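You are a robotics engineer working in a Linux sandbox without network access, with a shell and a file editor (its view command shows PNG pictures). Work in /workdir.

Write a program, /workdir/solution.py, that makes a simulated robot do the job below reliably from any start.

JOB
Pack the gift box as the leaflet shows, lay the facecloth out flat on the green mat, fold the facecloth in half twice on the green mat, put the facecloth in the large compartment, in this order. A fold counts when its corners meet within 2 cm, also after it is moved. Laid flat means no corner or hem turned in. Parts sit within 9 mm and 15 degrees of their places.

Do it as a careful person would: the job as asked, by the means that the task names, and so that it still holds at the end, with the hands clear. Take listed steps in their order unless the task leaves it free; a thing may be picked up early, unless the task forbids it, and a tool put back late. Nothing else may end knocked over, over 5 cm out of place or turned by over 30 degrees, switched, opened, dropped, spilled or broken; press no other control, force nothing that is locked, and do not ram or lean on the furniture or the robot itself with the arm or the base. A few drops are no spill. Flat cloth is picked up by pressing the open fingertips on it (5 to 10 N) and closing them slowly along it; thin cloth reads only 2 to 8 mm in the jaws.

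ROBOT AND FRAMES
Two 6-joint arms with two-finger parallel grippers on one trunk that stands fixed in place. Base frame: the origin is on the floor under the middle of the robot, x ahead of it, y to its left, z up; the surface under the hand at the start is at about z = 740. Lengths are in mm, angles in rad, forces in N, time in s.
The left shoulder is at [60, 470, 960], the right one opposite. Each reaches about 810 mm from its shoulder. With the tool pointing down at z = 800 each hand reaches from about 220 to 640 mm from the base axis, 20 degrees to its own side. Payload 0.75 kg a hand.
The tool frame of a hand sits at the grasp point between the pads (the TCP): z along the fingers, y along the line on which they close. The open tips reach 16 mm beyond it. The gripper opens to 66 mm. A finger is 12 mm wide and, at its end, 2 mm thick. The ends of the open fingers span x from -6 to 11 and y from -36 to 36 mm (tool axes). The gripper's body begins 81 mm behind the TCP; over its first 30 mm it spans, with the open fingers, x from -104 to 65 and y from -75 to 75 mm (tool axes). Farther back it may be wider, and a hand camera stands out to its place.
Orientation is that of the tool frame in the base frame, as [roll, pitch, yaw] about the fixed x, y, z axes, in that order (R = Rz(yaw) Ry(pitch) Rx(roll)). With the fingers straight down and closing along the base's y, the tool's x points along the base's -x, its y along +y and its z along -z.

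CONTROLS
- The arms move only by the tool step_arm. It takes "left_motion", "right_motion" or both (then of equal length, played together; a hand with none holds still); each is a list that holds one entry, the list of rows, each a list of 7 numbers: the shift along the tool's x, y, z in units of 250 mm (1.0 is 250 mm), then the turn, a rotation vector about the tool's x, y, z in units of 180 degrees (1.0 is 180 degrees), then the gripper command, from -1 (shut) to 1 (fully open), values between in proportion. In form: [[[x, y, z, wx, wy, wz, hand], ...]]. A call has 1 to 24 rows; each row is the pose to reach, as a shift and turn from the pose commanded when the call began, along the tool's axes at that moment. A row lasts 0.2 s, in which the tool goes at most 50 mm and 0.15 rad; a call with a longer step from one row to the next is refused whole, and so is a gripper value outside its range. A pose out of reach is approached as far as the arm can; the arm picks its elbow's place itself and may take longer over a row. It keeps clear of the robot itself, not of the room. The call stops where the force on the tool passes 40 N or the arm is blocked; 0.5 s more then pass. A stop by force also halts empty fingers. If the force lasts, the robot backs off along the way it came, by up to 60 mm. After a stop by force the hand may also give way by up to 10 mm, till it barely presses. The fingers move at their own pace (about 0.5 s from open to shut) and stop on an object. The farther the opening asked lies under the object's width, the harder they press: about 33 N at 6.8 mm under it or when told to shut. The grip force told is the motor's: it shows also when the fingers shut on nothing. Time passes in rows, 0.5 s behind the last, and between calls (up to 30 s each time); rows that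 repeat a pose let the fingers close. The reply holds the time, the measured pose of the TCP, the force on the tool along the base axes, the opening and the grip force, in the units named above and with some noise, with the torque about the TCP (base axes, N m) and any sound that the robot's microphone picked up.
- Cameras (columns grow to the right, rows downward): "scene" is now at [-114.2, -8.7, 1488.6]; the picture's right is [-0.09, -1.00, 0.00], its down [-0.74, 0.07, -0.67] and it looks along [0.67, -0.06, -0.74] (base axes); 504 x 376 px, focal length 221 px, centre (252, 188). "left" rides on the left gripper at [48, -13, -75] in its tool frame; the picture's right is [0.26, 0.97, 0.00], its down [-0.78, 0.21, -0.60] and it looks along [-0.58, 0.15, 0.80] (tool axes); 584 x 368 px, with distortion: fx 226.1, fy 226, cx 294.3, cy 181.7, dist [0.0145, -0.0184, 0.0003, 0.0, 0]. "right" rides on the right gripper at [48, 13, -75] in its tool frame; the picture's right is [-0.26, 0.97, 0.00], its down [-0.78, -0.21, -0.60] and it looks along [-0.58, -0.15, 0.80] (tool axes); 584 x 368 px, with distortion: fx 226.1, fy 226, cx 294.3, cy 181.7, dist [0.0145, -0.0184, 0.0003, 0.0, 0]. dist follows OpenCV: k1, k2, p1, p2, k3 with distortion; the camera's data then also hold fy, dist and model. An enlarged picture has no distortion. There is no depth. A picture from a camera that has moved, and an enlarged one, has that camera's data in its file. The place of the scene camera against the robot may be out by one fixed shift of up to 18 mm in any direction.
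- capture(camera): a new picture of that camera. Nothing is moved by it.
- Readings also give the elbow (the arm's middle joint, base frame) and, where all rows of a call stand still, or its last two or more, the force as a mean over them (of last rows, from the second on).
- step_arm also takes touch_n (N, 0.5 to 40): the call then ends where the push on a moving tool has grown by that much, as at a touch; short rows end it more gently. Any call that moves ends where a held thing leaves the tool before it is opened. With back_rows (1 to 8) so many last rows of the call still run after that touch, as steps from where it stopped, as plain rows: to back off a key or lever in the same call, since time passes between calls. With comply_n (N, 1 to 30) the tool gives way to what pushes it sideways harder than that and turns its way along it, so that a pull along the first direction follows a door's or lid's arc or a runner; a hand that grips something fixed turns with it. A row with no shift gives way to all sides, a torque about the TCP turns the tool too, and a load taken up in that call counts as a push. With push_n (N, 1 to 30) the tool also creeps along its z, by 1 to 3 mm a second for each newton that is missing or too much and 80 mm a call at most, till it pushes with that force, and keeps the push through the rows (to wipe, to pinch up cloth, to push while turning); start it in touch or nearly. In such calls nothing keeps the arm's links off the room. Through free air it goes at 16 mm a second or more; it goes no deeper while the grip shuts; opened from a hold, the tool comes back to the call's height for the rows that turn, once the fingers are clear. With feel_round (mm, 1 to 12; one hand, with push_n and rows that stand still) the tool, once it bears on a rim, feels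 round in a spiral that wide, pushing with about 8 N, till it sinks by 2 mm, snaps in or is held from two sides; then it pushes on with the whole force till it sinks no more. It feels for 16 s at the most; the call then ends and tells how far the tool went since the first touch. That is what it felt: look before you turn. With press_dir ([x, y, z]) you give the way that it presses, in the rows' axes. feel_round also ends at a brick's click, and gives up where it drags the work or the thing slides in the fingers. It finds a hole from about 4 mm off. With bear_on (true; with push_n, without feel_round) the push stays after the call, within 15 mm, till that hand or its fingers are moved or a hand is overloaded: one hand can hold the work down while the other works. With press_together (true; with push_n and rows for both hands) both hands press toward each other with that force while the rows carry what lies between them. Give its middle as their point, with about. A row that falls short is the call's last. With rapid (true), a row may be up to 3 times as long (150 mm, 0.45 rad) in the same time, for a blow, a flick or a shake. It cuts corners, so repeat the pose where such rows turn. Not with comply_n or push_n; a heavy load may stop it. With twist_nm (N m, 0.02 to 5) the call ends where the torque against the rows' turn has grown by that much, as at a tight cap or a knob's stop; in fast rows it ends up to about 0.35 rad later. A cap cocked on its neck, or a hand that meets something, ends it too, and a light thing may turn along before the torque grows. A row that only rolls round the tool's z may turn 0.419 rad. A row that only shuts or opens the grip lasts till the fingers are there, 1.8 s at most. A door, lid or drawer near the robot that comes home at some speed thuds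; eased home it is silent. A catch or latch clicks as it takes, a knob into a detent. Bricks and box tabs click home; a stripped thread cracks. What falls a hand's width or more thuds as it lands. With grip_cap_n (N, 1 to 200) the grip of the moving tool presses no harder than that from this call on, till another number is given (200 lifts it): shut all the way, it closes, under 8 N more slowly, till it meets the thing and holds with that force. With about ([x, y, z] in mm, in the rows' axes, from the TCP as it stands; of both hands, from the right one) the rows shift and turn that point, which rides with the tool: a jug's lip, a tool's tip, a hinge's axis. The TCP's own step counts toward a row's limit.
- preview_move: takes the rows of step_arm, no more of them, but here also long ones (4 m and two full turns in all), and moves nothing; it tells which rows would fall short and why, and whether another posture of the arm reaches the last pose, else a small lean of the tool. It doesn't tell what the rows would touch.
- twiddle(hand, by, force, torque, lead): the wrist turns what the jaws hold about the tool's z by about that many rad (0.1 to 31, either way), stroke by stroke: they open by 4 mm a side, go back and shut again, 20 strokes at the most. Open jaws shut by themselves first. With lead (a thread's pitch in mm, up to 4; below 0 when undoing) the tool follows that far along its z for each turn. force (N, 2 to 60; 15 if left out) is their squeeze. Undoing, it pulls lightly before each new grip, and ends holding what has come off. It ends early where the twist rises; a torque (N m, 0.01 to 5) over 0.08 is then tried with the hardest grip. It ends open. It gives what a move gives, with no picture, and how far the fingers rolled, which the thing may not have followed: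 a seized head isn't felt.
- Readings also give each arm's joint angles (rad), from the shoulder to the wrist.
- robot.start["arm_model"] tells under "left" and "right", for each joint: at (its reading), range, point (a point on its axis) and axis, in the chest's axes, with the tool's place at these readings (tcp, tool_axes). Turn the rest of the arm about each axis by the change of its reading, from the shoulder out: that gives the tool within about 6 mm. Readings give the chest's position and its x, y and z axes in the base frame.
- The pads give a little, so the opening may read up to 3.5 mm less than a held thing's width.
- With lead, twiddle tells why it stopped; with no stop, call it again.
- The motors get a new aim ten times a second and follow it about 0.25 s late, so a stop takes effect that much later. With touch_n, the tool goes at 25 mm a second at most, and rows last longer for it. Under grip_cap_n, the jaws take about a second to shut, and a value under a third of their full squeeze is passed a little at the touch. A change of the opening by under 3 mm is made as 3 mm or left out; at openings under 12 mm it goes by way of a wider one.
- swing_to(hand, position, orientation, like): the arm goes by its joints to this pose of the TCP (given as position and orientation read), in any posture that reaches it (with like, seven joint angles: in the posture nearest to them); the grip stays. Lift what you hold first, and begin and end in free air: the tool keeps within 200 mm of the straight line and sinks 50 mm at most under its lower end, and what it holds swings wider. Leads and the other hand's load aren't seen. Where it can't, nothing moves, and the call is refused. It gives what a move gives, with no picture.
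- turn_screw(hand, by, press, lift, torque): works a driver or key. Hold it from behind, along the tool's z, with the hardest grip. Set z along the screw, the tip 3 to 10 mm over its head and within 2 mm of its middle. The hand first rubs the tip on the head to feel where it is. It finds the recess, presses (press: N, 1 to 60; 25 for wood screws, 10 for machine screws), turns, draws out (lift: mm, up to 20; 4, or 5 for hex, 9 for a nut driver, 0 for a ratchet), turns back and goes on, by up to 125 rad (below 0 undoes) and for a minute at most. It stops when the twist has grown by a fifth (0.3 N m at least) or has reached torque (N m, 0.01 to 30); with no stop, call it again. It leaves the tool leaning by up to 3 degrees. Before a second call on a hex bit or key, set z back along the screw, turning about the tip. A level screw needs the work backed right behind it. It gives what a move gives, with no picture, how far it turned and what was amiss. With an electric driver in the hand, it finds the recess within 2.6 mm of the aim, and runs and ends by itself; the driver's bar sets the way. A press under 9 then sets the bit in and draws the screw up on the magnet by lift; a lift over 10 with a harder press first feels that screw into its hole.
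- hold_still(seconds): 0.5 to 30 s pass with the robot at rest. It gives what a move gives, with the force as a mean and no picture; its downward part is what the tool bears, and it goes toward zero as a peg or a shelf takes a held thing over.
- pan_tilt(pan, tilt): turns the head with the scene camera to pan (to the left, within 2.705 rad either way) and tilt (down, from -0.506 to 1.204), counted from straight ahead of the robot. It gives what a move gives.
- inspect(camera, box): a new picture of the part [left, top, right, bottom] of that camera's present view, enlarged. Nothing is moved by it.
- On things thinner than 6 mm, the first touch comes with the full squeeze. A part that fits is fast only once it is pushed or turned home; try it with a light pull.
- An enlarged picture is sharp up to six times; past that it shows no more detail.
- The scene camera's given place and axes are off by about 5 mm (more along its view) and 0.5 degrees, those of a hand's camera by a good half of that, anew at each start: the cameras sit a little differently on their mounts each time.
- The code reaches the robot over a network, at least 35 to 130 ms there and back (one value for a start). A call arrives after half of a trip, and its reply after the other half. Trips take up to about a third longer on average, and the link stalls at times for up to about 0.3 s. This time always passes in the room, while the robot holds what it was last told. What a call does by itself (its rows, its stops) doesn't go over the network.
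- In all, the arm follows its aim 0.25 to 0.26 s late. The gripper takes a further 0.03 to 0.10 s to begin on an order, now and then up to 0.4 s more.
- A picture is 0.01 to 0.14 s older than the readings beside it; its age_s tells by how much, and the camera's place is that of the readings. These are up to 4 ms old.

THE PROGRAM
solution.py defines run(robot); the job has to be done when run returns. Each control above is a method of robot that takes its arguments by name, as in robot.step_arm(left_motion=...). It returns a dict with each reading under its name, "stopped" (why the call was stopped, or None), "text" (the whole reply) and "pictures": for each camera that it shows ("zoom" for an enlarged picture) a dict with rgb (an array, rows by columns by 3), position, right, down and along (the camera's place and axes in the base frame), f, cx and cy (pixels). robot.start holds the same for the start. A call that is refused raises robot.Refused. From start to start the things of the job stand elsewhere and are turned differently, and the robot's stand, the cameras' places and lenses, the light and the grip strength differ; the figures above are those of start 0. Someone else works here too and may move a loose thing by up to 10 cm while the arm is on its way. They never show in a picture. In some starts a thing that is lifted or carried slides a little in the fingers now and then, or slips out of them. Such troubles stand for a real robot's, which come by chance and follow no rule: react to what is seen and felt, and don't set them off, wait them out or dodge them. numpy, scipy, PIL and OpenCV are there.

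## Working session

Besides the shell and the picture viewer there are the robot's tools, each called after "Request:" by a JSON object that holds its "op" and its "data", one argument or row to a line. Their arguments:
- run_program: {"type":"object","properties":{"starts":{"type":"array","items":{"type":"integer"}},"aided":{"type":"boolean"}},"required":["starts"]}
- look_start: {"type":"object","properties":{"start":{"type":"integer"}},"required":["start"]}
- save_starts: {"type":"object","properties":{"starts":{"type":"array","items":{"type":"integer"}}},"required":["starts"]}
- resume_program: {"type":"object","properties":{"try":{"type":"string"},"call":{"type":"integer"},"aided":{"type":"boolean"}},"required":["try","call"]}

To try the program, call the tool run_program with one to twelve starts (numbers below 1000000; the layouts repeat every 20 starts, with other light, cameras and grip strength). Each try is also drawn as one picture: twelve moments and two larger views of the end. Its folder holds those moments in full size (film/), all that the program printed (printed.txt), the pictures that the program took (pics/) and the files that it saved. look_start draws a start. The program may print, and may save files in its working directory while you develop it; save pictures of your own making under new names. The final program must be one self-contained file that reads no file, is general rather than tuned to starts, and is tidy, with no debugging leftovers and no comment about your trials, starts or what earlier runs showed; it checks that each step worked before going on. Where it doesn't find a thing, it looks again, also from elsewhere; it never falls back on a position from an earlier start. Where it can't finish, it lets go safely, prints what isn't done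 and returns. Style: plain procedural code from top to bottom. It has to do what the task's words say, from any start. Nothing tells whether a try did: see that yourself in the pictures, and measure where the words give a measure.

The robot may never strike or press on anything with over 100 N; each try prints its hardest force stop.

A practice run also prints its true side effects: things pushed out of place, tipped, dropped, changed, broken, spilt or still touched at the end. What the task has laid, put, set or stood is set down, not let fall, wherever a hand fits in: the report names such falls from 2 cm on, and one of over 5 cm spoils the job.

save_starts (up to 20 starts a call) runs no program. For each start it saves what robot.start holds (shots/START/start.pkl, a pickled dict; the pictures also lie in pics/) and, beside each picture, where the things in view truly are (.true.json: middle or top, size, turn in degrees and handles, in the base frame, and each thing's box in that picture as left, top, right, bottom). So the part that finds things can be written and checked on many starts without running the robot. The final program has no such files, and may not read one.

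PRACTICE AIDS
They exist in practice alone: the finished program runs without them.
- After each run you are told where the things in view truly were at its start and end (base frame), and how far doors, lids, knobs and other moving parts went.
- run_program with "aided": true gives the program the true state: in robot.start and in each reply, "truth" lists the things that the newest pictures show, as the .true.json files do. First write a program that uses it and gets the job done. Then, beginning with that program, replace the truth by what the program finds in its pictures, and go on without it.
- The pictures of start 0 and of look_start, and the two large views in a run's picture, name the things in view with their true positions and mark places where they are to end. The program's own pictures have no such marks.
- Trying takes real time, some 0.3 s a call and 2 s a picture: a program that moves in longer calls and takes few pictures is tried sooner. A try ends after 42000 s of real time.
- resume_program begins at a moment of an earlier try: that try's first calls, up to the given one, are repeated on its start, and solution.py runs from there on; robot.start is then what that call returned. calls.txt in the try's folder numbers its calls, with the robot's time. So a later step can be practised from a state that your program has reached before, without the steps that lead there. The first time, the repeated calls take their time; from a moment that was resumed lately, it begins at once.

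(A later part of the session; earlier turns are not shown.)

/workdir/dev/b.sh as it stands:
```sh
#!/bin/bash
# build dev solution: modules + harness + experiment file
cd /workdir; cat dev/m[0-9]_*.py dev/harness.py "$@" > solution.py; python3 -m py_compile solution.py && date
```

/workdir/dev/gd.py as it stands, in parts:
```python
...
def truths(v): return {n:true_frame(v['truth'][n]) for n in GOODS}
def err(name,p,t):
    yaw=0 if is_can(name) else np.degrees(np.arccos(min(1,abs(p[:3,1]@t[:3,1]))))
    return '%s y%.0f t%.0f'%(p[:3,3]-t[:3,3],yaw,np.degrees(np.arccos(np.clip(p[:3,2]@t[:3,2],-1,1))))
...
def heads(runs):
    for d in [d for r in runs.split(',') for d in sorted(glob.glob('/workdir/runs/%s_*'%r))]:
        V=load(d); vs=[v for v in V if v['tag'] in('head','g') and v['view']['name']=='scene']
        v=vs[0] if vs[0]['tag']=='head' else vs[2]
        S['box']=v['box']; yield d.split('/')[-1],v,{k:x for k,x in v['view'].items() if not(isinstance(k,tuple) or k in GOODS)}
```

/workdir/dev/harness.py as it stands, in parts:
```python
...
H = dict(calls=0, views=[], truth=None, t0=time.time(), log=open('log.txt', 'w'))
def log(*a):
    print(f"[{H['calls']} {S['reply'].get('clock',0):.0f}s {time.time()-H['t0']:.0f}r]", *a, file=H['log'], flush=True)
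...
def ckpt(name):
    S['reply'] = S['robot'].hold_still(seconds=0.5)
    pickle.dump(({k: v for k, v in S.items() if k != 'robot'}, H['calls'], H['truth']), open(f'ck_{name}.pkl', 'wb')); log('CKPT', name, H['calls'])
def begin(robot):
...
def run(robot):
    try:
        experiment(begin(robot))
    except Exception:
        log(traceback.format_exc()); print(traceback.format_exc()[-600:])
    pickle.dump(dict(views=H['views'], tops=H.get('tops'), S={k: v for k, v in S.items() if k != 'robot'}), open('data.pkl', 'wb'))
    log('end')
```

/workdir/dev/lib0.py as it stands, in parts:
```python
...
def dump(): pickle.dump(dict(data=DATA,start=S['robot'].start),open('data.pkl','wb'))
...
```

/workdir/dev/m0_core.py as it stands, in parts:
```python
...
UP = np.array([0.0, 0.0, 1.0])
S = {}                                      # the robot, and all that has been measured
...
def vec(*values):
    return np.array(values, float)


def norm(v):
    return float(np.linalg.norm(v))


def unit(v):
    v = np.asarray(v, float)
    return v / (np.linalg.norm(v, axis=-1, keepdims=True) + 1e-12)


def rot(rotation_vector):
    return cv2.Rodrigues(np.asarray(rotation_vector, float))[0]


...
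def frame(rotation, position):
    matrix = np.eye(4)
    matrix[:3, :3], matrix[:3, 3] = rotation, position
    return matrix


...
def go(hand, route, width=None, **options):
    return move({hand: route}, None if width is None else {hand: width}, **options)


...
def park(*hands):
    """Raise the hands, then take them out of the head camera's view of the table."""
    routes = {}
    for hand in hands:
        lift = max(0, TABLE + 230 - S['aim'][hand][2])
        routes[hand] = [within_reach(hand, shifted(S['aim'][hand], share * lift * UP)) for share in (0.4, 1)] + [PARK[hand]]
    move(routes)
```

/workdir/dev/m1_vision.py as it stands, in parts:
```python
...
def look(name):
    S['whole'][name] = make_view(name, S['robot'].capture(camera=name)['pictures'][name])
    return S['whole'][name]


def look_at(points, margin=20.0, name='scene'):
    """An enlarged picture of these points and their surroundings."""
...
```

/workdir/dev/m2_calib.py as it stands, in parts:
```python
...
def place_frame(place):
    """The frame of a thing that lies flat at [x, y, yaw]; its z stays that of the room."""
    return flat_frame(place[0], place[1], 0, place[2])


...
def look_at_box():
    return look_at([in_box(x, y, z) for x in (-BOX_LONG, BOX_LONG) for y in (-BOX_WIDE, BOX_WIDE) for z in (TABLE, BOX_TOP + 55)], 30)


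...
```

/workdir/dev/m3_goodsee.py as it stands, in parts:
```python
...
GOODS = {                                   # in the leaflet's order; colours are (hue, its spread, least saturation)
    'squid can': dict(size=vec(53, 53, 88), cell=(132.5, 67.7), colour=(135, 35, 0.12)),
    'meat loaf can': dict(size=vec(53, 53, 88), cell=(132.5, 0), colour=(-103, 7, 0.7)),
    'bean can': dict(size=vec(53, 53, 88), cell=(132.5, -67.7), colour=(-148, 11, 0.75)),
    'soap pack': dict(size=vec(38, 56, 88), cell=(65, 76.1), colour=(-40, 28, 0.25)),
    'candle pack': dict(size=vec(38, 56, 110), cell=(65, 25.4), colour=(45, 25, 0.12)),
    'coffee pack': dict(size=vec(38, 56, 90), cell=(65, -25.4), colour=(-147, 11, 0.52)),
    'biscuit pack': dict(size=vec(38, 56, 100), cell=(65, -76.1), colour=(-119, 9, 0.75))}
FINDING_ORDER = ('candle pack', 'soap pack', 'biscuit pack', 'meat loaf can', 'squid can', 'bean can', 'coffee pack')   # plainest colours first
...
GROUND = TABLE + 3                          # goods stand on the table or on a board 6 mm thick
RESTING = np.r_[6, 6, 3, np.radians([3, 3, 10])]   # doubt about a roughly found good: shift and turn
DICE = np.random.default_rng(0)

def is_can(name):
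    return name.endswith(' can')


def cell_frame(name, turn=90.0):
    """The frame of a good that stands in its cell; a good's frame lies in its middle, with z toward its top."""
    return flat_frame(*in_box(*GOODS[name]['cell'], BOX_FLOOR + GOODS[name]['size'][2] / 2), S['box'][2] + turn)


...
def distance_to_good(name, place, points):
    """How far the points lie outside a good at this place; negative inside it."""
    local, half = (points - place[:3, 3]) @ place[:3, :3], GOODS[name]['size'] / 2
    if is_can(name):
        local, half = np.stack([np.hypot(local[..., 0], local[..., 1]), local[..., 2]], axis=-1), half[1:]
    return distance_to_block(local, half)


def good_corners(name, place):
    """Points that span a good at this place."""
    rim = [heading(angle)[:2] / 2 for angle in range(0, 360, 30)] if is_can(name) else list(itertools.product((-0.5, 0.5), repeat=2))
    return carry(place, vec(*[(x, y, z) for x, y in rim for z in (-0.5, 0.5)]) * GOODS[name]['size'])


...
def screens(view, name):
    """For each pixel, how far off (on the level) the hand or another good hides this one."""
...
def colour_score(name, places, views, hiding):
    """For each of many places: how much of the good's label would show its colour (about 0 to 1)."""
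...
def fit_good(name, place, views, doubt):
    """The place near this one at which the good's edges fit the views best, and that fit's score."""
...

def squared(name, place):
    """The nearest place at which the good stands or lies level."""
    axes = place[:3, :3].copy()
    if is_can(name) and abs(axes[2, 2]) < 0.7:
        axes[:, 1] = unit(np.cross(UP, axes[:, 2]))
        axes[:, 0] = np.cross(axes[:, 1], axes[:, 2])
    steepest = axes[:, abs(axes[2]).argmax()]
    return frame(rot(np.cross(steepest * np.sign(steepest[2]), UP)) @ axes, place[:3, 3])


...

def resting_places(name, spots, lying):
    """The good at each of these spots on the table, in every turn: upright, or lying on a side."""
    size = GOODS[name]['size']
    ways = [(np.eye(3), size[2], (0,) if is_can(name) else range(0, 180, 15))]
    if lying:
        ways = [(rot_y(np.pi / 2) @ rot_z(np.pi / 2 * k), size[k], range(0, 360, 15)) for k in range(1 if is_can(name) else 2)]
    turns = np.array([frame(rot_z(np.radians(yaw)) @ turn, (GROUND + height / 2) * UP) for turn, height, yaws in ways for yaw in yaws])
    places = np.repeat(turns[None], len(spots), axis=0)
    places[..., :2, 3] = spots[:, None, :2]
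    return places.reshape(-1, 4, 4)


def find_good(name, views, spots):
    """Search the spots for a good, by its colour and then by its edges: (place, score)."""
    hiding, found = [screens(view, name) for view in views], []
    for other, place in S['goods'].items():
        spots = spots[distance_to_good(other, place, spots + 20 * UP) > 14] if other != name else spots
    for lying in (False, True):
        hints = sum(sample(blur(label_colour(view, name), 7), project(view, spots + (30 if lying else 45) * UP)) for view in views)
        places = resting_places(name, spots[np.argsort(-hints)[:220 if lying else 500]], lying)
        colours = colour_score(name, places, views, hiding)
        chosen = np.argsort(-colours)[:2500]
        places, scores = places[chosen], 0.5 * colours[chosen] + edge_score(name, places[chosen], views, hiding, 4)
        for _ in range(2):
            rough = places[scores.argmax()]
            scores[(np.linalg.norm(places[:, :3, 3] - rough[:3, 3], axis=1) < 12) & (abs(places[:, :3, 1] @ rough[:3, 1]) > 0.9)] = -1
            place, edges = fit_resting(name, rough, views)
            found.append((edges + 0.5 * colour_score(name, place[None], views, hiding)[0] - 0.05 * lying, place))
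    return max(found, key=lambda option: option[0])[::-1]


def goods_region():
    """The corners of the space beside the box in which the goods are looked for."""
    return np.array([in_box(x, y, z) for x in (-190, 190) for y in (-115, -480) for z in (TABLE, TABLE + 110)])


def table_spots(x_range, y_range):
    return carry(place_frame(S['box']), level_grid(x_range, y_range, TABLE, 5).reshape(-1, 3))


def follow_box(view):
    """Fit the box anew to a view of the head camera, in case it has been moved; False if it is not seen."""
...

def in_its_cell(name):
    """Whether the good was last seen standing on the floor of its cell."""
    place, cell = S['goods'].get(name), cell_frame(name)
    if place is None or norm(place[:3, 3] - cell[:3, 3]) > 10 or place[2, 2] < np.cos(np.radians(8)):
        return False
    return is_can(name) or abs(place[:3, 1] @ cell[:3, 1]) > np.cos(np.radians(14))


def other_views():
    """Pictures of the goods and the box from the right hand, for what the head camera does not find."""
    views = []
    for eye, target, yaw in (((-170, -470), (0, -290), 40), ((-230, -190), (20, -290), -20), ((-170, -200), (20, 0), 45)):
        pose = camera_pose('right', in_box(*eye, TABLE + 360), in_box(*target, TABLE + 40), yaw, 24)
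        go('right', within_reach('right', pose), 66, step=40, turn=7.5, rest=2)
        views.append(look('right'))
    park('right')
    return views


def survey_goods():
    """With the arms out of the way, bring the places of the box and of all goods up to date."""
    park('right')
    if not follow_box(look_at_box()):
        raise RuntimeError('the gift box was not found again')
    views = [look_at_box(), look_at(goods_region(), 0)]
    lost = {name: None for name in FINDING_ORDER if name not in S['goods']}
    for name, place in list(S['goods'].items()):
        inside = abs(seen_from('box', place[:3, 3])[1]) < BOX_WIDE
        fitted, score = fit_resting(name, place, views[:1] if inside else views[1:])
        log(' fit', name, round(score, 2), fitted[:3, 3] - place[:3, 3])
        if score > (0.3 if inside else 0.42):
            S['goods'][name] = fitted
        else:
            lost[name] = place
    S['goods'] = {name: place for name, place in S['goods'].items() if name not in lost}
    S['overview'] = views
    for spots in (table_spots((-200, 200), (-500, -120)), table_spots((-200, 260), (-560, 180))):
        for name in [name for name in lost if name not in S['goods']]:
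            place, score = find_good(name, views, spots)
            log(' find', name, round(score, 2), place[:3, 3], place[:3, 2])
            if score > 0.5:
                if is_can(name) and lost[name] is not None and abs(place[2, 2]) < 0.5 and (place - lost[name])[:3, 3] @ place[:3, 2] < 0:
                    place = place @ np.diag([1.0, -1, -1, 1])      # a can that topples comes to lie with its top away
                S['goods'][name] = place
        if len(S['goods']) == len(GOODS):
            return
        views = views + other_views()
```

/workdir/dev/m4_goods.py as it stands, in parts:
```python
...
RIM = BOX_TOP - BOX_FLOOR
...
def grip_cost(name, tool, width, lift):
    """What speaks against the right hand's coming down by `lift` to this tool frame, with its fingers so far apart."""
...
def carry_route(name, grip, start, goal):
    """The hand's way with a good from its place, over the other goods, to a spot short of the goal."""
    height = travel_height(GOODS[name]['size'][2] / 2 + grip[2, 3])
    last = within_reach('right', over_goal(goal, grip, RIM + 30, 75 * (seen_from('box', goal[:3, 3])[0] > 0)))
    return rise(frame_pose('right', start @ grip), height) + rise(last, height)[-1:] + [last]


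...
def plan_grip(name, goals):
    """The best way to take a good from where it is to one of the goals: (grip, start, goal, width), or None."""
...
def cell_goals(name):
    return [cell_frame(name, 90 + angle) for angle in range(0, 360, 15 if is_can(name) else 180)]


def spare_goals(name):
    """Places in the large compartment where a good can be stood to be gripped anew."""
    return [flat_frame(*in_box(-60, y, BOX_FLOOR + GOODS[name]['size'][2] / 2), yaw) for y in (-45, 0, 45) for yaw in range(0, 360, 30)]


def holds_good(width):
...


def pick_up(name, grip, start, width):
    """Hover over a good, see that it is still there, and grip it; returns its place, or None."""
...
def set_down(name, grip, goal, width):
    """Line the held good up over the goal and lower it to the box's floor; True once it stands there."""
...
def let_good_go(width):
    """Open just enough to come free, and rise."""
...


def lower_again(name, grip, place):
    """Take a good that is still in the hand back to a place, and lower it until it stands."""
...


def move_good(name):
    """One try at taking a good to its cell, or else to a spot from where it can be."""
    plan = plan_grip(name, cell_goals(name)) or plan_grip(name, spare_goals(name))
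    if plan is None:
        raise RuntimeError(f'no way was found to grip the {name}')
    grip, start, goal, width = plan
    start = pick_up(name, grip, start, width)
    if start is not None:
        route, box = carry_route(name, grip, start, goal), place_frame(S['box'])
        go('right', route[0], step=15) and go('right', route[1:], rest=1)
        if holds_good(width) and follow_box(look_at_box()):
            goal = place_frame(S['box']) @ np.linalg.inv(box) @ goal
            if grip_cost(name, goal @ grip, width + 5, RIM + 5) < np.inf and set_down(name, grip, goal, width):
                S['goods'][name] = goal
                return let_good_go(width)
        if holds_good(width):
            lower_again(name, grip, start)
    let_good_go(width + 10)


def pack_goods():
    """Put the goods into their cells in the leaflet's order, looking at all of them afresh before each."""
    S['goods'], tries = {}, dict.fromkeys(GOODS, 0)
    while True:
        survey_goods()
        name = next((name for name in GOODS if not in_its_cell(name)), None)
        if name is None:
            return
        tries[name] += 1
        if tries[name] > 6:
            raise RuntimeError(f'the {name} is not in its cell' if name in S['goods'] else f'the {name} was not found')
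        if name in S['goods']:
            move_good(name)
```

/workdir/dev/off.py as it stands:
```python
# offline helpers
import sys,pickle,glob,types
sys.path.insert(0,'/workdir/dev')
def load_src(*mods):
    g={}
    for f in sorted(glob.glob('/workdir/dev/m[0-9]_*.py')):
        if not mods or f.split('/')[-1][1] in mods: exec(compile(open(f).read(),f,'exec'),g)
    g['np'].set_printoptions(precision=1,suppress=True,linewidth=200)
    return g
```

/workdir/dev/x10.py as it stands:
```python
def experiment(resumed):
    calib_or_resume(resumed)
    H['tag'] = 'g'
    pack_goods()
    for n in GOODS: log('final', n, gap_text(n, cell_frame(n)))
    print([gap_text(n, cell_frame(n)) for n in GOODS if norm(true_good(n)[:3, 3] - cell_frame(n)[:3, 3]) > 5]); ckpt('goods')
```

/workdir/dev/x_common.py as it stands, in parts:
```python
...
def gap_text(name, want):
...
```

View /workdir/v/a.png

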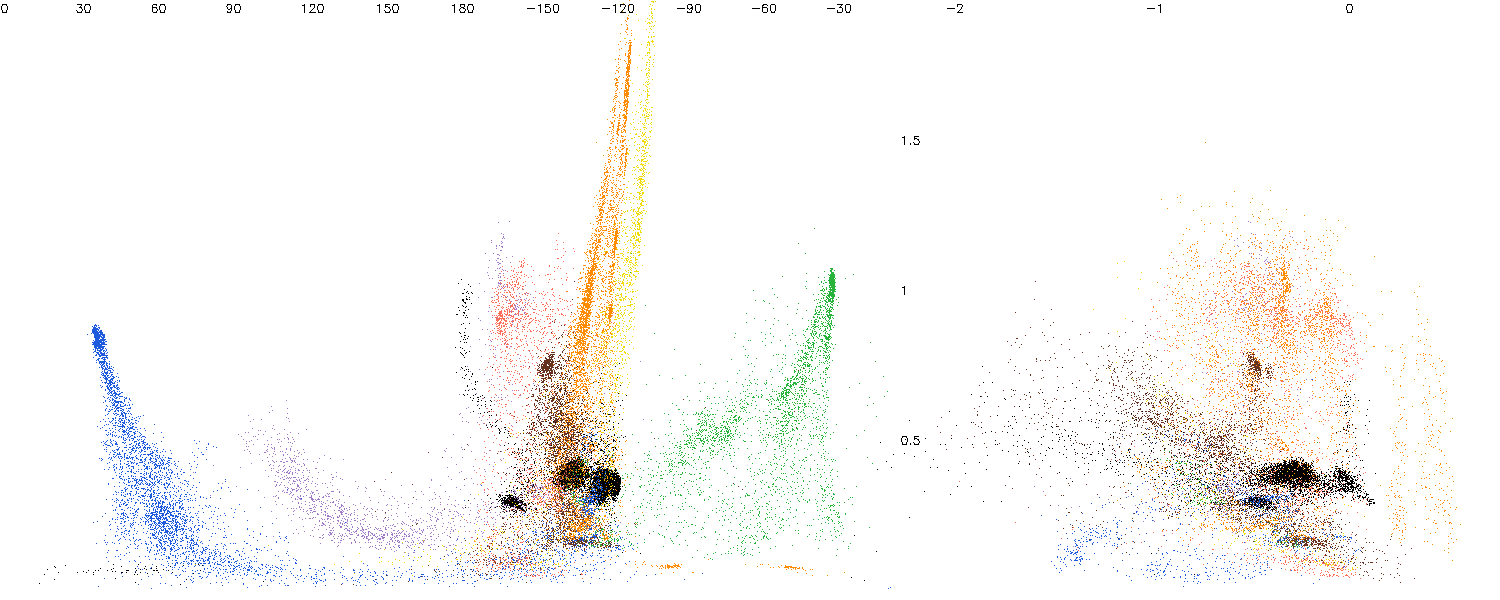

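```bash
cd /workdir; python3 - <<'E'
s=open('dev/m3_goodsee.py').read()
s=s.replace("vec(53, 53, 88)","vec(52, 52, 88)").replace("(135, 35, 0.12)","(135, 27, 0.17)").replace("(-103, 7, 0.7)","(-112, 7, 0.65)").replace("(-148, 11, 0.75)","(-157, 11, 0.68)")
s=s.replace("(-40, 28, 0.25)","(-52, 28, 0.28)").replace("(45, 25, 0.12)","(52, 20, 0.15)").replace("(-147, 11, 0.52)","(-143, 8, 0.5)").replace("(-119, 9, 0.75)","(-126, 9, 0.7)")
s=s.replace("RESTING = np.r_[6, 6, 3, np.radians([3, 3, 10])]   # doubt about a roughly found good: shift and turn\n","")
a=s.index("def squared"); b=s.index("def resting_places")
s=s[:a]+'''def grounded(name, place):
    """The place, raised or lowered until the good's lowest point touches the ground."""
    return frame(place[:3, :3], place[:3, 3] + (GROUND - good_corners(name, place)[:, 2].min()) * UP)


def squared(name, place):
    """The nearest place at which the good stands or lies level."""
    axes = place[:3, :3].copy()
    if is_can(name) and abs(axes[2, 2]) < 0.7:
        axes[:, 1] = unit(np.cross(UP, axes[:, 2]))
        axes[:, 0] = np.cross(axes[:, 1], axes[:, 2])
    steepest = axes[:, abs(axes[2]).argmax()]
    return frame(rot(np.cross(steepest * np.sign(steepest[2]), UP)) @ axes, place[:3, 3])


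def fit_resting(name, place, views):
    """Like fit_good, for a good that rests on the ground, most likely level; only several cameras can tell its height."""
    height_doubt = 3 * (len({view['name'] for view in views}) > 1)
    free, free_score = fit_good(name, grounded(name, place), views, np.r_[6, 6, height_doubt, np.radians([3, 3, 10])])
    level, score = fit_good(name, grounded(name, squared(name, free)), views, np.r_[4, 4, height_doubt, 0, 0, np.radians(4)])
    return (level, score) if score > free_score - 0.1 else (free, free_score)


'''+s[b:]
s=s.replace("0.5 * colours[chosen]","0.8 * colours[chosen]").replace("edges + 0.5 * colour_score","edges + 0.8 * colour_score")
a=s.index("def in_its_cell"); b=s.index("def other_views")
s=s[:a]+'''def sort_cans(names, views):
    """Cans are alike in shape: give these their names by the colours of all of them together."""
    places = [S['goods'][name] for name in names]
    hiding = [[screens(view, name) for view in views] for name in names]
    scores = [[colour_score(name, place[None], views, hidden)[0] for place, hidden in zip(places, hiding)] for name in names]
    order = max(itertools.permutations(range(len(names))), key=lambda order: sum(row[k] for row, k in zip(scores, order)))
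    S['goods'].update({name: places[k] for name, k in zip(names, order)})


'''+s[b:]
s=s[:s.index("def survey_goods")]+'''def survey_goods(wanted):
    """With the arms out of the way, bring the places of the box and the loose goods up to date; True if the wanted one is seen."""
    park('right')
    views = S['overview'] = [look_at_box(), look_at(goods_region(), 0)]
    if not follow_box(views[0]):
        raise RuntimeError('the gift box was not found again')
    S['goods'].update({name: cell_frame(name) for name in S['packed']})
    lost = {name: None for name in FINDING_ORDER if name not in S['goods']}
    for name in [name for name in FINDING_ORDER if name in S['goods'] and name not in S['packed']]:
        place, edges = fit_resting(name, S['goods'][name], views)
        score = edges + 0.8 * colour_score(name, place[None], views, [screens(view, name) for view in views])[0]
        log(' fit', name, round(score, 2), gap_text(name, place))
        if score > SEEN:
            S['goods'][name] = place
        else:
            lost[name] = S['goods'].pop(name)
    for spots in (table_spots((-200, 200), (-500, -120)), table_spots((-200, 260), (-560, 180))):
        for name in [name for name in lost if name not in S['goods']]:
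            place, score = find_good(name, views, spots)
            log(' find', name, round(score, 2), gap_text(name, place))
            if score > SEEN:
                if is_can(name) and lost[name] is not None and abs(place[2, 2]) < 0.5 and (place - lost[name])[:3, 3] @ place[:3, 2] < 0:
                    place = place @ np.diag([1.0, -1, -1, 1])      # a can that topples comes to lie with its top away
                S['goods'][name] = place
        sort_cans([name for name in lost if is_can(name) and name in S['goods']], views)
        if len(S['goods']) == len(GOODS) or len(views) > 2:
            return wanted in S['goods']
        views = views + other_views()


def stands_in_cell(name, views):
    """Whether the views show the good upright on the floor of its cell."""
    cell = cell_frame(name)
    place, score = fit_good(name, cell, views, np.r_[3, 3, 2, np.radians([1.5, 1.5, 3])])
    log(' placed', name, round(score, 2), gap_text(name, place), 'cell', gap_text(name, cell))
    return score > 0.27 and norm(place[:3, 3] - cell[:3, 3]) < 9 and np.trace(place[:3, :3].T @ cell[:3, :3]) > 1 + 2 * np.cos(np.radians(14))
'''
s=s.replace("DICE = np","SEEN = 0.6                                  # the least score of a good that counts as found\nDICE = np")
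open('dev/m3_goodsee.py','w').write(s)
s=open('dev/m4_goods.py').read()
s=s[:s.index("def move_good")]+'''def move_good(name):
    """One try at taking a good to its cell, or else to a spot from where it can be; True if it then stands in its cell."""
    plan = plan_grip(name, cell_goals(name)) or plan_grip(name, spare_goals(name))
    if plan is None:
        raise RuntimeError(f'no way was found to grip the {name}')
    grip, start, goal, width = plan
    start = pick_up(name, grip, start, width)
    if start is not None:
        route, box = carry_route(name, grip, start, goal), place_frame(S['box'])
        if go('right', route[0], step=15):
            go('right', route[1:], rest=1)
        if holds_good(width) and follow_box(look_at_box()):
            goal = place_frame(S['box']) @ np.linalg.inv(box) @ goal
            if grip_cost(name, goal @ grip, width + 5, RIM + 5) < np.inf and set_down(name, grip, goal, width):
                S['goods'][name] = goal
                let_good_go(width)
                view = look('right')
                park('right')
                return stands_in_cell(name, [view, look_at_box()])
        if holds_good(width):
            lower_again(name, grip, start)
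    let_good_go(width + 10)
    return False


def pack_goods():
    """Put the goods into their cells in the leaflet's order, looking at all of them afresh before each try."""
    S['goods'], S['packed'] = {}, []
    for name in GOODS:
        for _ in range(7):
            if survey_goods(name) and (distance_to_good(name, cell_frame(name), S['goods'][name][:3, 3]) < -10 and stands_in_cell(name, S['overview'][:1]) or move_good(name)):
                S['packed'].append(name)
                break
        else:
            raise RuntimeError(f'the {name} is not in its cell')
'''
open('dev/m4_goods.py','w').write(s)
E
cat > dev/t20.py <<'E'
from gd import *
E=[]; P={n:[] for n in GOODS}; A={n:[] for n in GOODS}
for d,v,view in heads(sys.argv[1]):
    T=truths(v); S['goods']={}; spots=table_spots((-200,200),(-500,-120))
    for n in FINDING_ORDER: S['goods'][n],s=find_good(n,[view],spots); P[n].append(s)
    before=dict(S['goods']); sort_cans([n for n in GOODS if is_can(n)],[view])
    for n in GOODS:
        e=S['goods'][n][:3,3]-T[n][:3,3]; E.append(e)
        if norm(e)>7 or before[n] is not S['goods'][n] or S['goods'][n][:3,2]@T[n][:3,2]<0.998: print(d,n,err(n,S['goods'][n],T[n]),before[n] is not S['goods'][n])
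    for n in ('squid can','bean can','coffee pack'):
        keep=S['goods'].pop(n); S['goods']['_']=0; del S['goods']['_']; S['goods'][n]=keep
        far=spots[np.linalg.norm(spots[:,:2]-keep[:2,3],axis=1)>75]; A[n].append(find_good(n,[view],far)[1])
E=np.array(E); print(E.mean(0),E.std(0))
for n in GOODS: print(n,'present %.2f..%.2f'%(min(P[n]),max(P[n])),'elsewhere %.2f'%max(A[n]+[0]))
E
cd dev; python3 t20.py 025,026
```

```text
025_start9 biscuit pack [-0.8  0.9  3. ] y0 t180 False
026_start12 biscuit pack [-1.9  0.8  3. ] y0 t180 False
[ 2.6 -1.7 -1.6] [2.2 1.5 2.5]
squid can present 0.54..0.75 elsewhere 0.28
meat loaf can present 0.64..0.83 elsewhere 0.00
bean can present 0.68..0.80 elsewhere 0.36
soap pack present 0.76..1.10 elsewhere 0.00
candle pack present 0.79..1.02 elsewhere 0.00
coffee pack present 0.66..0.77 elsewhere 0.55
biscuit pack present 0.80..1.02 elsewhere 0.00
```

```bash
cd /workdir; python3 - <<'E'
s=open('dev/m3_goodsee.py').read()
s=s.replace('''            found.append((edges + 0.8 * colour_score(name, place[None], views, hiding)[0] - 0.05 * lying, place))
''','''            ends = np.array([place, place @ END_FOR_END][:1 + lying])
            found += zip(edges + 0.8 * colour_score(name, ends, views, hiding) - 0.05 * lying, ends)
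''').replace("place @ np.diag([1.0, -1, -1, 1])      #","place @ END_FOR_END        #").replace("DICE = np","END_FOR_END = np.diag([1.0, -1, -1, 1])\nDICE = np").replace("SEEN = 0.6 ","SEEN = 0.5 ")
s=s.replace('''def survey_goods(wanted):''','''def survey_goods(wanted, thorough):''').replace('''    S['goods'].update({name: cell_frame(name) for name in S['packed']})
''','''    S['goods'].update({name: cell_frame(name) for name in S['packed']})
    if thorough:
        views = views + other_views()
''').replace("        if score > SEEN:\n            S['goods'][name] = place\n        else:","        if score > SEEN and not (thorough and name == wanted):\n            S['goods'][name] = place\n        else:")
s=s.replace('''        if len(S['goods']) == len(GOODS) or len(views) > 2:
            return wanted in S['goods']
        views = views + other_views()
''','''        if len(S['goods']) < len(GOODS) and len(views) == 2:
            views = views + other_views()
    return wanted in S['goods']
''')
open('dev/m3_goodsee.py','w').write(s)
s=open('dev/m4_goods.py').read()
s=s[:s.index("    for name in GOODS:\n        for _ in range(7)")]+'''    for name in GOODS:
        for attempt in range(7):
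            if survey_goods(name, attempt in (2, 4, 6)):
                near_cell = norm((S['goods'][name] - cell_frame(name))[:3, 3]) < 15
                if near_cell and stands_in_cell(name, S['overview'][:1]) or move_good(name):
                    S['packed'].append(name)
                    break
        else:
            raise RuntimeError(f'the {name} is not in its cell')
'''
open('dev/m4_goods.py','w').write(s)
s=open('dev/harness.py').read()
s=s.replace("print(traceback.format_exc()[-600:])","print(traceback.format_exc().split('\\n')[-2][:200])")
s=s.replace("pickle.dump(dict(views=H['views'], tops=H.get('tops'), S={k: v for k, v in S.items() if k != 'robot'})","pickle.dump(dict(views=H['views'], tops=H.get('tops'), S={k: v for k, v in S.items() if k not in ('robot', 'overview')})")
s=s.replace("{k: v for k, v in S.items() if k != 'robot'}, H['calls']","{k: v for k, v in S.items() if k not in ('robot', 'overview')}, H['calls']")
open('dev/harness.py','w').write(s)
E
cd dev; python3 t20.py 026 | head -3; cd ..; dev/b.sh dev/x_common.py dev/x10.py
```

```text
026_start12 biscuit pack [-1.9  0.8  3. ] y0 t180 False
[ 2.5 -1.7 -1.7] [2.2 1.5 2.5]
squid can present 0.54..0.75 elsewhere 0.24
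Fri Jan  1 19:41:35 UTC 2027
```

Request:
{"op": "run_program", "data": {
  "starts": [1,5,12,7],
  "aided": true
}}

```text
start 1: the program ran to its end; ended at 354 s after 258 calls; force stops 0; side effects: none; picture: runs/027_start1/film.png
truly, at the start (base frame, mm): gift box middle [451.0, -175.0, 760.0], turned -90.0 degrees; squid can middle [551.0, -353.0, 790.0], turned -120.0 degrees; meat loaf can middle [319.0, -369.0, 790.0], turned 129.0 degrees; bean can middle [417.0, -413.0, 790.0], turned 167.0 degrees; soap pack middle [513.0, -437.0, 790.0], turned 15.0 degrees; candle pack middle [455.0, -528.0, 795.0], turned -26.0 degrees; coffee pack middle [580.0, -443.0, 791.0], turned -88.0 degrees; biscuit pack middle [372.0, -530.0, 790.0], turned 26.0 degrees; facecloth middle [493.0, 79.0, 767.0], its own corners [[404.0, 138.0, 747.0], [523.0, 97.0, 746.0], [498.0, 157.0, 763.0], [429.0, -39.0, 747.0]], 24% lying open; green mat top [456.0, 135.0, 744.0], turned -90.0 degrees; large compartment top [384.0, -175.0, 743.0], turned -90.0 degrees; gift goods board middle [451.0, -395.0, 743.0], turned -90.0 degrees; green mat middle [456.0, 135.0, 742.0], turned -90.0 degrees
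truly, at the end (base frame, mm): gift box middle [451.0, -175.0, 760.0], turned -90.0 degrees; squid can middle [585.0, -106.0, 787.0], turned -95.0 degrees; meat loaf can middle [583.0, -175.0, 787.0], turned 160.0 degrees; bean can middle [585.0, -243.0, 787.0], turned -163.0 degrees; soap pack middle [515.0, -98.0, 787.0], turned 90.0 degrees; candle pack middle [516.0, -152.0, 798.0], turned 90.0 degrees; coffee pack middle [516.0, -201.0, 788.0], turned 89.0 degrees; biscuit pack middle [514.0, -251.0, 793.0], turned 90.0 degrees; facecloth middle [493.0, 79.0, 767.0], its own corners [[404.0, 138.0, 747.0], [523.0, 97.0, 746.0], [498.0, 157.0, 763.0], [429.0, -39.0, 747.0]], 24% lying open; green mat top [456.0, 135.0, 744.0], turned -90.0 degrees; large compartment top [384.0, -175.0, 743.0], turned -90.0 degrees
[]

start 5: the program ran to its end; ended at 656 s after 435 calls; force stops 0; side effects: none; picture: runs/027_start5/film.png
truly, at the start (base frame, mm): gift box middle [451.0, -125.0, 760.0], turned -90.0 degrees; squid can middle [551.0, -303.0, 790.0], turned -120.0 degrees; meat loaf can middle [308.0, -327.0, 790.0], turned 1.0 degrees; bean can middle [451.0, -303.0, 790.0], turned -40.0 degrees; soap pack middle [407.0, -479.0, 784.0], turned -112.0 degrees; candle pack middle [321.0, -411.0, 801.0], turned -161.0 degrees; coffee pack middle [580.0, -393.0, 791.0], turned -88.0 degrees; biscuit pack middle [429.0, -384.0, 796.0], turned -68.0 degrees; facecloth middle [417.0, 147.0, 767.0], its own corners [[412.0, 219.0, 760.0], [452.0, 153.0, 746.0], [485.0, 192.0, 764.0], [286.0, 95.0, 751.0]], 22% lying open; green mat top [441.0, 228.0, 744.0], turned -93.0 degrees; large compartment top [384.0, -125.0, 743.0], turned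 -90.0 degrees; gift goods board middle [451.0, -345.0, 743.0], turned -90.0 degrees; green mat middle [441.0, 228.0, 742.0], turned -93.0 degrees
truly, at the end (base frame, mm): gift box middle [448.0, -126.0, 760.0], turned -89.0 degrees; squid can middle [584.0, -56.0, 787.0], turned -122.0 degrees; meat loaf can middle [580.0, -126.0, 787.0], turned 61.0 degrees; bean can middle [581.0, -192.0, 787.0], turned -23.0 degrees; soap pack middle [511.0, -50.0, 787.0], turned -90.0 degrees; candle pack middle [512.0, -101.0, 798.0], turned -90.0 degrees; coffee pack middle [510.0, -152.0, 788.0], turned -90.0 degrees; biscuit pack middle [512.0, -202.0, 793.0], turned -89.0 degrees; facecloth middle [417.0, 147.0, 767.0], its own corners [[412.0, 219.0, 760.0], [452.0, 153.0, 746.0], [485.0, 192.0, 764.0], [286.0, 95.0, 751.0]], 22% lying open; green mat top [441.0, 228.0, 744.0], turned -93.0 degrees; large compartment top [380.0, -127.0, 743.0], turned -89.0 degrees
['d [4.8 1.6 0. ] y0 t0']

start 12: the program ran to its end; ended at 361 s after 255 calls; force stops 0; side effects: none; picture: runs/027_start12/film.png
truly, at the start (base frame, mm): gift box middle [468.0, -123.0, 760.0], turned -91.0 degrees; squid can middle [551.0, -303.0, 790.0], turned -120.0 degrees; meat loaf can middle [323.0, -312.0, 790.0], turned -44.0 degrees; bean can middle [474.0, -302.0, 790.0], turned 177.0 degrees; soap pack middle [307.0, -480.0, 784.0], turned 123.0 degrees; candle pack middle [322.0, -393.0, 801.0], turned -94.0 degrees; coffee pack middle [580.0, -393.0, 791.0], turned -88.0 degrees; biscuit pack middle [422.0, -499.0, 759.0], turned 72.0 degrees; facecloth middle [488.0, 134.0, 767.0], its own corners [[472.0, 202.0, 769.0], [519.0, 145.0, 746.0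], [536.0, 192.0, 775.0], [376.0, 63.0, 747.0]], 24% lying open; green mat top [450.0, 197.0, 744.0], turned -89.0 degrees; large compartment top [401.0, -122.0, 743.0], turned -91.0 degrees; gift goods board middle [451.0, -345.0, 743.0], turned -90.0 degrees; green mat middle [450.0, 197.0, 742.0], turned -89.0 degrees
truly, at the end (base frame, mm): gift box middle [469.0, -123.0, 760.0], turned -91.0 degrees; squid can middle [602.0, -58.0, 787.0], turned -45.0 degrees; meat loaf can middle [602.0, -126.0, 787.0], turned 15.0 degrees; bean can middle [601.0, -193.0, 787.0], turned -170.0 degrees; soap pack middle [533.0, -48.0, 787.0], turned 89.0 degrees; candle pack middle [535.0, -98.0, 798.0], turned 89.0 degrees; coffee pack middle [531.0, -151.0, 788.0], turned -93.0 degrees; biscuit pack middle [531.0, -200.0, 793.0], turned 89.0 degrees; facecloth middle [488.0, 134.0, 767.0], its own corners [[472.0, 202.0, 769.0], [519.0, 145.0, 746.0], [536.0, 192.0, 775.0], [376.0, 63.0, 747.0]], 24% lying open; green mat top [450.0, 197.0, 744.0], turned -89.0 degrees; large compartment top [401.0, -122.0, 743.0], turned -91.0 degrees
[]

start 7: the program ran to its end; ended at 441 s after 302 calls; force stops 0; side effects: none; picture: runs/027_start7/film.png
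truly, at the start (base frame, mm): gift box middle [501.0, -175.0, 760.0], turned -90.0 degrees; squid can middle [601.0, -353.0, 790.0], turned -120.0 degrees; meat loaf can middle [550.0, -527.0, 784.0], turned -126.0 degrees; bean can middle [396.0, -334.0, 790.0], turned -123.0 degrees; soap pack middle [439.0, -534.0, 784.0], turned 107.0 degrees; candle pack middle [391.0, -433.0, 801.0], turned 25.0 degrees; coffee pack middle [573.0, -441.0, 791.0], turned -72.0 degrees; biscuit pack middle [479.0, -389.0, 796.0], turned -159.0 degrees; facecloth middle [500.0, 152.0, 766.0], its own corners [[490.0, 221.0, 760.0], [535.0, 159.0, 746.0], [559.0, 206.0, 756.0], [373.0, 95.0, 753.0]], 23% lying open; green mat top [498.0, 136.0, 744.0], turned -91.0 degrees; large compartment top [434.0, -175.0, 743.0], turned -90.0 degrees; green mat middle [498.0, 136.0, 742.0], turned -91.0 degrees; gift goods board middle [501.0, -395.0, 743.0], turned -90.0 degrees
truly, at the end (base frame, mm): gift box middle [501.0, -175.0, 760.0], turned -90.0 degrees; squid can middle [634.0, -107.0, 787.0], turned -106.0 degrees; meat loaf can middle [636.0, -175.0, 787.0], turned -95.0 degrees; bean can middle [635.0, -243.0, 787.0], turned -136.0 degrees; soap pack middle [565.0, -99.0, 787.0], turned 90.0 degrees; candle pack middle [565.0, -149.0, 798.0], turned -90.0 degrees; coffee pack middle [570.0, -197.0, 788.0], turned 90.0 degrees; biscuit pack middle [563.0, -248.0, 793.0], turned -89.0 degrees; facecloth middle [500.0, 152.0, 766.0], its own corners [[490.0, 221.0, 760.0], [535.0, 159.0, 746.0], [559.0, 206.0, 756.0], [373.0, 95.0, 753.0]], 23% lying open; green mat top [498.0, 136.0, 744.0], turned -91.0 degrees; large compartment top [434.0, -175.0, 743.0], turned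 -90.0 degrees
['d [4.  3.2 0. ] y-0 t0']
```

```bash
cd /workdir; f(){ grep -v -E " fit .* (0\.[5-9]|1\.)|box \[|seen 3 0\.[4-9]|gripped|File|~~|Trace|final|hover .* 0\.[4-9]|find .* (0\.[6-9]|1\.)|placed .* 0\.[3-9]" runs/027_start$1/log.txt | sed 's/^\[\([0-9]*\) [^]]*\]/\1/; s/  */ /g' | cut -c1-130 | sed -n "$2"; echo; }; grep -h -E "final bisc|find bisc" runs/027_start12/log.txt; f 5 '4,50p' | grep -v down; f 7 '4,30p'| grep -v down; grep -h " down" runs/027_start*/log.txt | sed 's/.*down//; s/  */ /g' | tr '\n' ';'
```

```text
[42 71s 89r]  find biscuit pack 0.87 d [ 1.9 -1.  -3. ] y-0 t180
[254 359s 456r] final biscuit pack d [-0.5  0.   0. ] y0 t0
151 seen 3 0.31 [-0.1 0. -1.9] err d [ 2.1 -0.8 0.6] y-1 t3
151 seen 8 0.35 [ -2.2 7.1 -10.8] err d [ 4.2 -7.9 9.6] y0 t7
151 seen 16 0.34 [ -4.8 7.4 -15.1] err d [ 6.8 -8.2 13.9] y0 t12
170 seen 3 0.37 [-0.9 -0.1 -3.1] err d [3.2 0.9 2. ] y1 t4
175 seen 3 0.34 [-0.4 8.4 0.2] err d [ 2.2 -8.1 0.6] y1 t3
175 seen 8 0.38 [-0.8 9.2 0.3] err d [ 2.7 -9. 0.5] y1 t5
182 seen 3 0.29 [ 4.4 3.3 -2.8] err d [ -4.6 -12.3 18.5] y-1 t4
182 seen 8 0.28 [ 5.2 3.7 -3.7] err d [ -5.3 -12.7 19.4] y0 t4
182 seen 16 0.03 [ 0.8 -5.4 -9.2] err d [-0.9 -3.7 24.9] y0 t10
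185 seen 3 0.27 [ 2.9 2.7 -1.7] err d [ -2. -10.7 18.3] y-0 t4
185 seen 8 0.29 [-2.1 3.8 -9.2] err d [ 3. -11.9 25.8] y-0 t7
185 seen 16 0.23 [ -0.7 3.8 -10.3] err d [ 1.7 -11.9 26.9] y0 t9
213 seen 3 0.36 [-2.3 0.2 -1.9] err d [2.7 0.5 1.7] y1 t3
218 seen 3 0.35 [-0.8 9. 0.3] err d [ 3. -8.7 1.1] y1 t5
218 seen 8 0.37 [-1.8 9.2 -0.1] err d [ 4. -8.9 1.5] y1 t6
224 seen 3 0.3 [0.1 5.5 1.5] err d [ 3.5 -14.4 1.2] y1 t8
224 seen 8 0.3 [-0.1 5.6 1.5] err d [ 3.7 -14.4 1.2] y1 t8
224 seen 16 0.27 [ 2.4 5.3 -18.7] err d [ 1.1 -14.2 21.4] y1 t9
244 seen 3 0.36 [-2.8 -0. -2.2] err d [2.8 0.7 2.1] y1 t4
249 seen 3 0.37 [-1.6 8.3 0.2] err d [ 4.1 -8. 2.8] y1 t6
256 seen 3 0.22 [ 4.3 -2.9 -0.5] err d [-4.2 -5.4 18. ] y-2 t4
256 seen 8 0.22 [3.3 4.8 1. ] err d [ -3.3 -13.1 16.6] y1 t5
256 seen 16 0.06 [-3.6 -8.9 -0.5] err d [ 3.7 0.5 18.1] y1 t7
259 seen 3 0.25 [-2.2 6.5 -3.1] err d [ 3.6 -14.3 20.9] y1 t6
259 seen 8 0.26 [ 0. 5.6 -6.2] err d [ 1.3 -13.3 23.9] y0 t9
259 seen 16 0.22 [ 0.8 8.6 -25.4] err d [ 0.6 -16.4 43.1] y1 t6
298 seen 3 0.28 [ 1.1 -1.5 7.8] err d [-8.2 0.5 0.1] y1 t19
298 seen 8 0.3 [-5.4 -0.7 7.3] err d [-1.7 -0.3 0.6] y-0 t23
298 seen 16 0.11 [13.4 8.1 -5.9] err d [-20.5 -9.1 13.8] y0 t24
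301 seen 3 0.36 [-1.2 -0.8 0.8] err d [-6.7 -0.1 7.7] y-1 t23
306 seen 3 0.36 [-0.6 -0.3 -0.1] err d [-5.8 0.1 8.2] y0 t19
306 seen 8 0.31 [ 1.3 9.6 -0.6] err d [-7.8 -9.8 8.6] y-1 t20
306 seen 16 0.32 [ 0.2 9.1 -3.9] err d [-6.6 -9.3 12. ] y-1 t21
435 CKPT goods 435
435 end

204 hover coffee pack 0.04 d [-24.2 32.1 23.8] y57 t95
211 hover coffee pack 0.02 d [-22. 31.4 21.2] y54 t95
223 fit coffee pack 0.44 d [-29.4 30.8 20.1] y8 t90
255 hover biscuit pack 0.13 d [-12.3 6.4 30.7] y62 t90
302 CKPT goods 302
302 end

 [-0.3 0.9 1.7] [0.7 1.3 2.6]; [-1.3 -0.3 1.9] [-0.8 0. 3.7]; [1.1 0.2 1.9] [0.7 0.2 3.3]; [0.6 0.8 1.5] [1.2 0.6 3.1]; [ 0.2 -1.6 1.3] [ 0.2 -1.1 2.5]; [0.6 0.5 0.9] [0.8 1. 3. ]; [-1.1 1.4 0.3] [-0.6 0.6 2.8]; [-1.3 -0.3 1.3] [-0.4 0.8 3.7]; [ 0.1 -0.5 2.3] [ 1. -0. 3.]; [1.1 0.6 2.5] [1.3 0.3 4.3]; [-1.5 0.5 1. ] [-1.1 0.5 3. ]; [2.9 0.4 0.9] [2.6 0.5 2.8]; [-2.3 -1.2 1.8] [-0.7 0. 2.6]; [ 1.9 -1.2 0.5] [-1.1 0.3 4. ]; [-1.4 1.5 1. ] [-0.6 1.9 2.7]; [-0.5 -1.2 1. ] [-0.3 -0.8 2.8]; [0.3 1. 1.7] [0.2 1. 3.6]; [ 7.3 2.9 15.2] [ 6.4 2.4 16.5]; [ 7.1 1.2 13.5] [ 6.3 1.1 14.9]; [13.2 -1.1 14.1] [12.1 -1.7 15.4]; [-0.4 0.3 0.7] [0.2 0.6 1.7]; [0.4 0.3 0.6] [0.4 0.5 2.1]; [-1.8 -0.1 0.7] [-1.3 -0.4 0.6]; [-0.3 0.3 0.3] [-0.3 0.2 1.8]; [-0.7 0.6 0.7] [0.6 0.3 2.4]; [-0.2 -1.9 1. ] [ 0.7 -1.1 2.4]; [ 0.3 -1.1 3.8] [ 0.8 -0.8 5.4]; [-0.5 -0.4 0.4] [-1.1 -0.5 1.7]; [-0.7 0.5 -0. ] [-0.2 0.9 2.1]; [4.8 3.3 3.7] [3.9 2.5 4.9]; [-2.7 3.4 0.1] [-2.1 2.5 3.4];
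```

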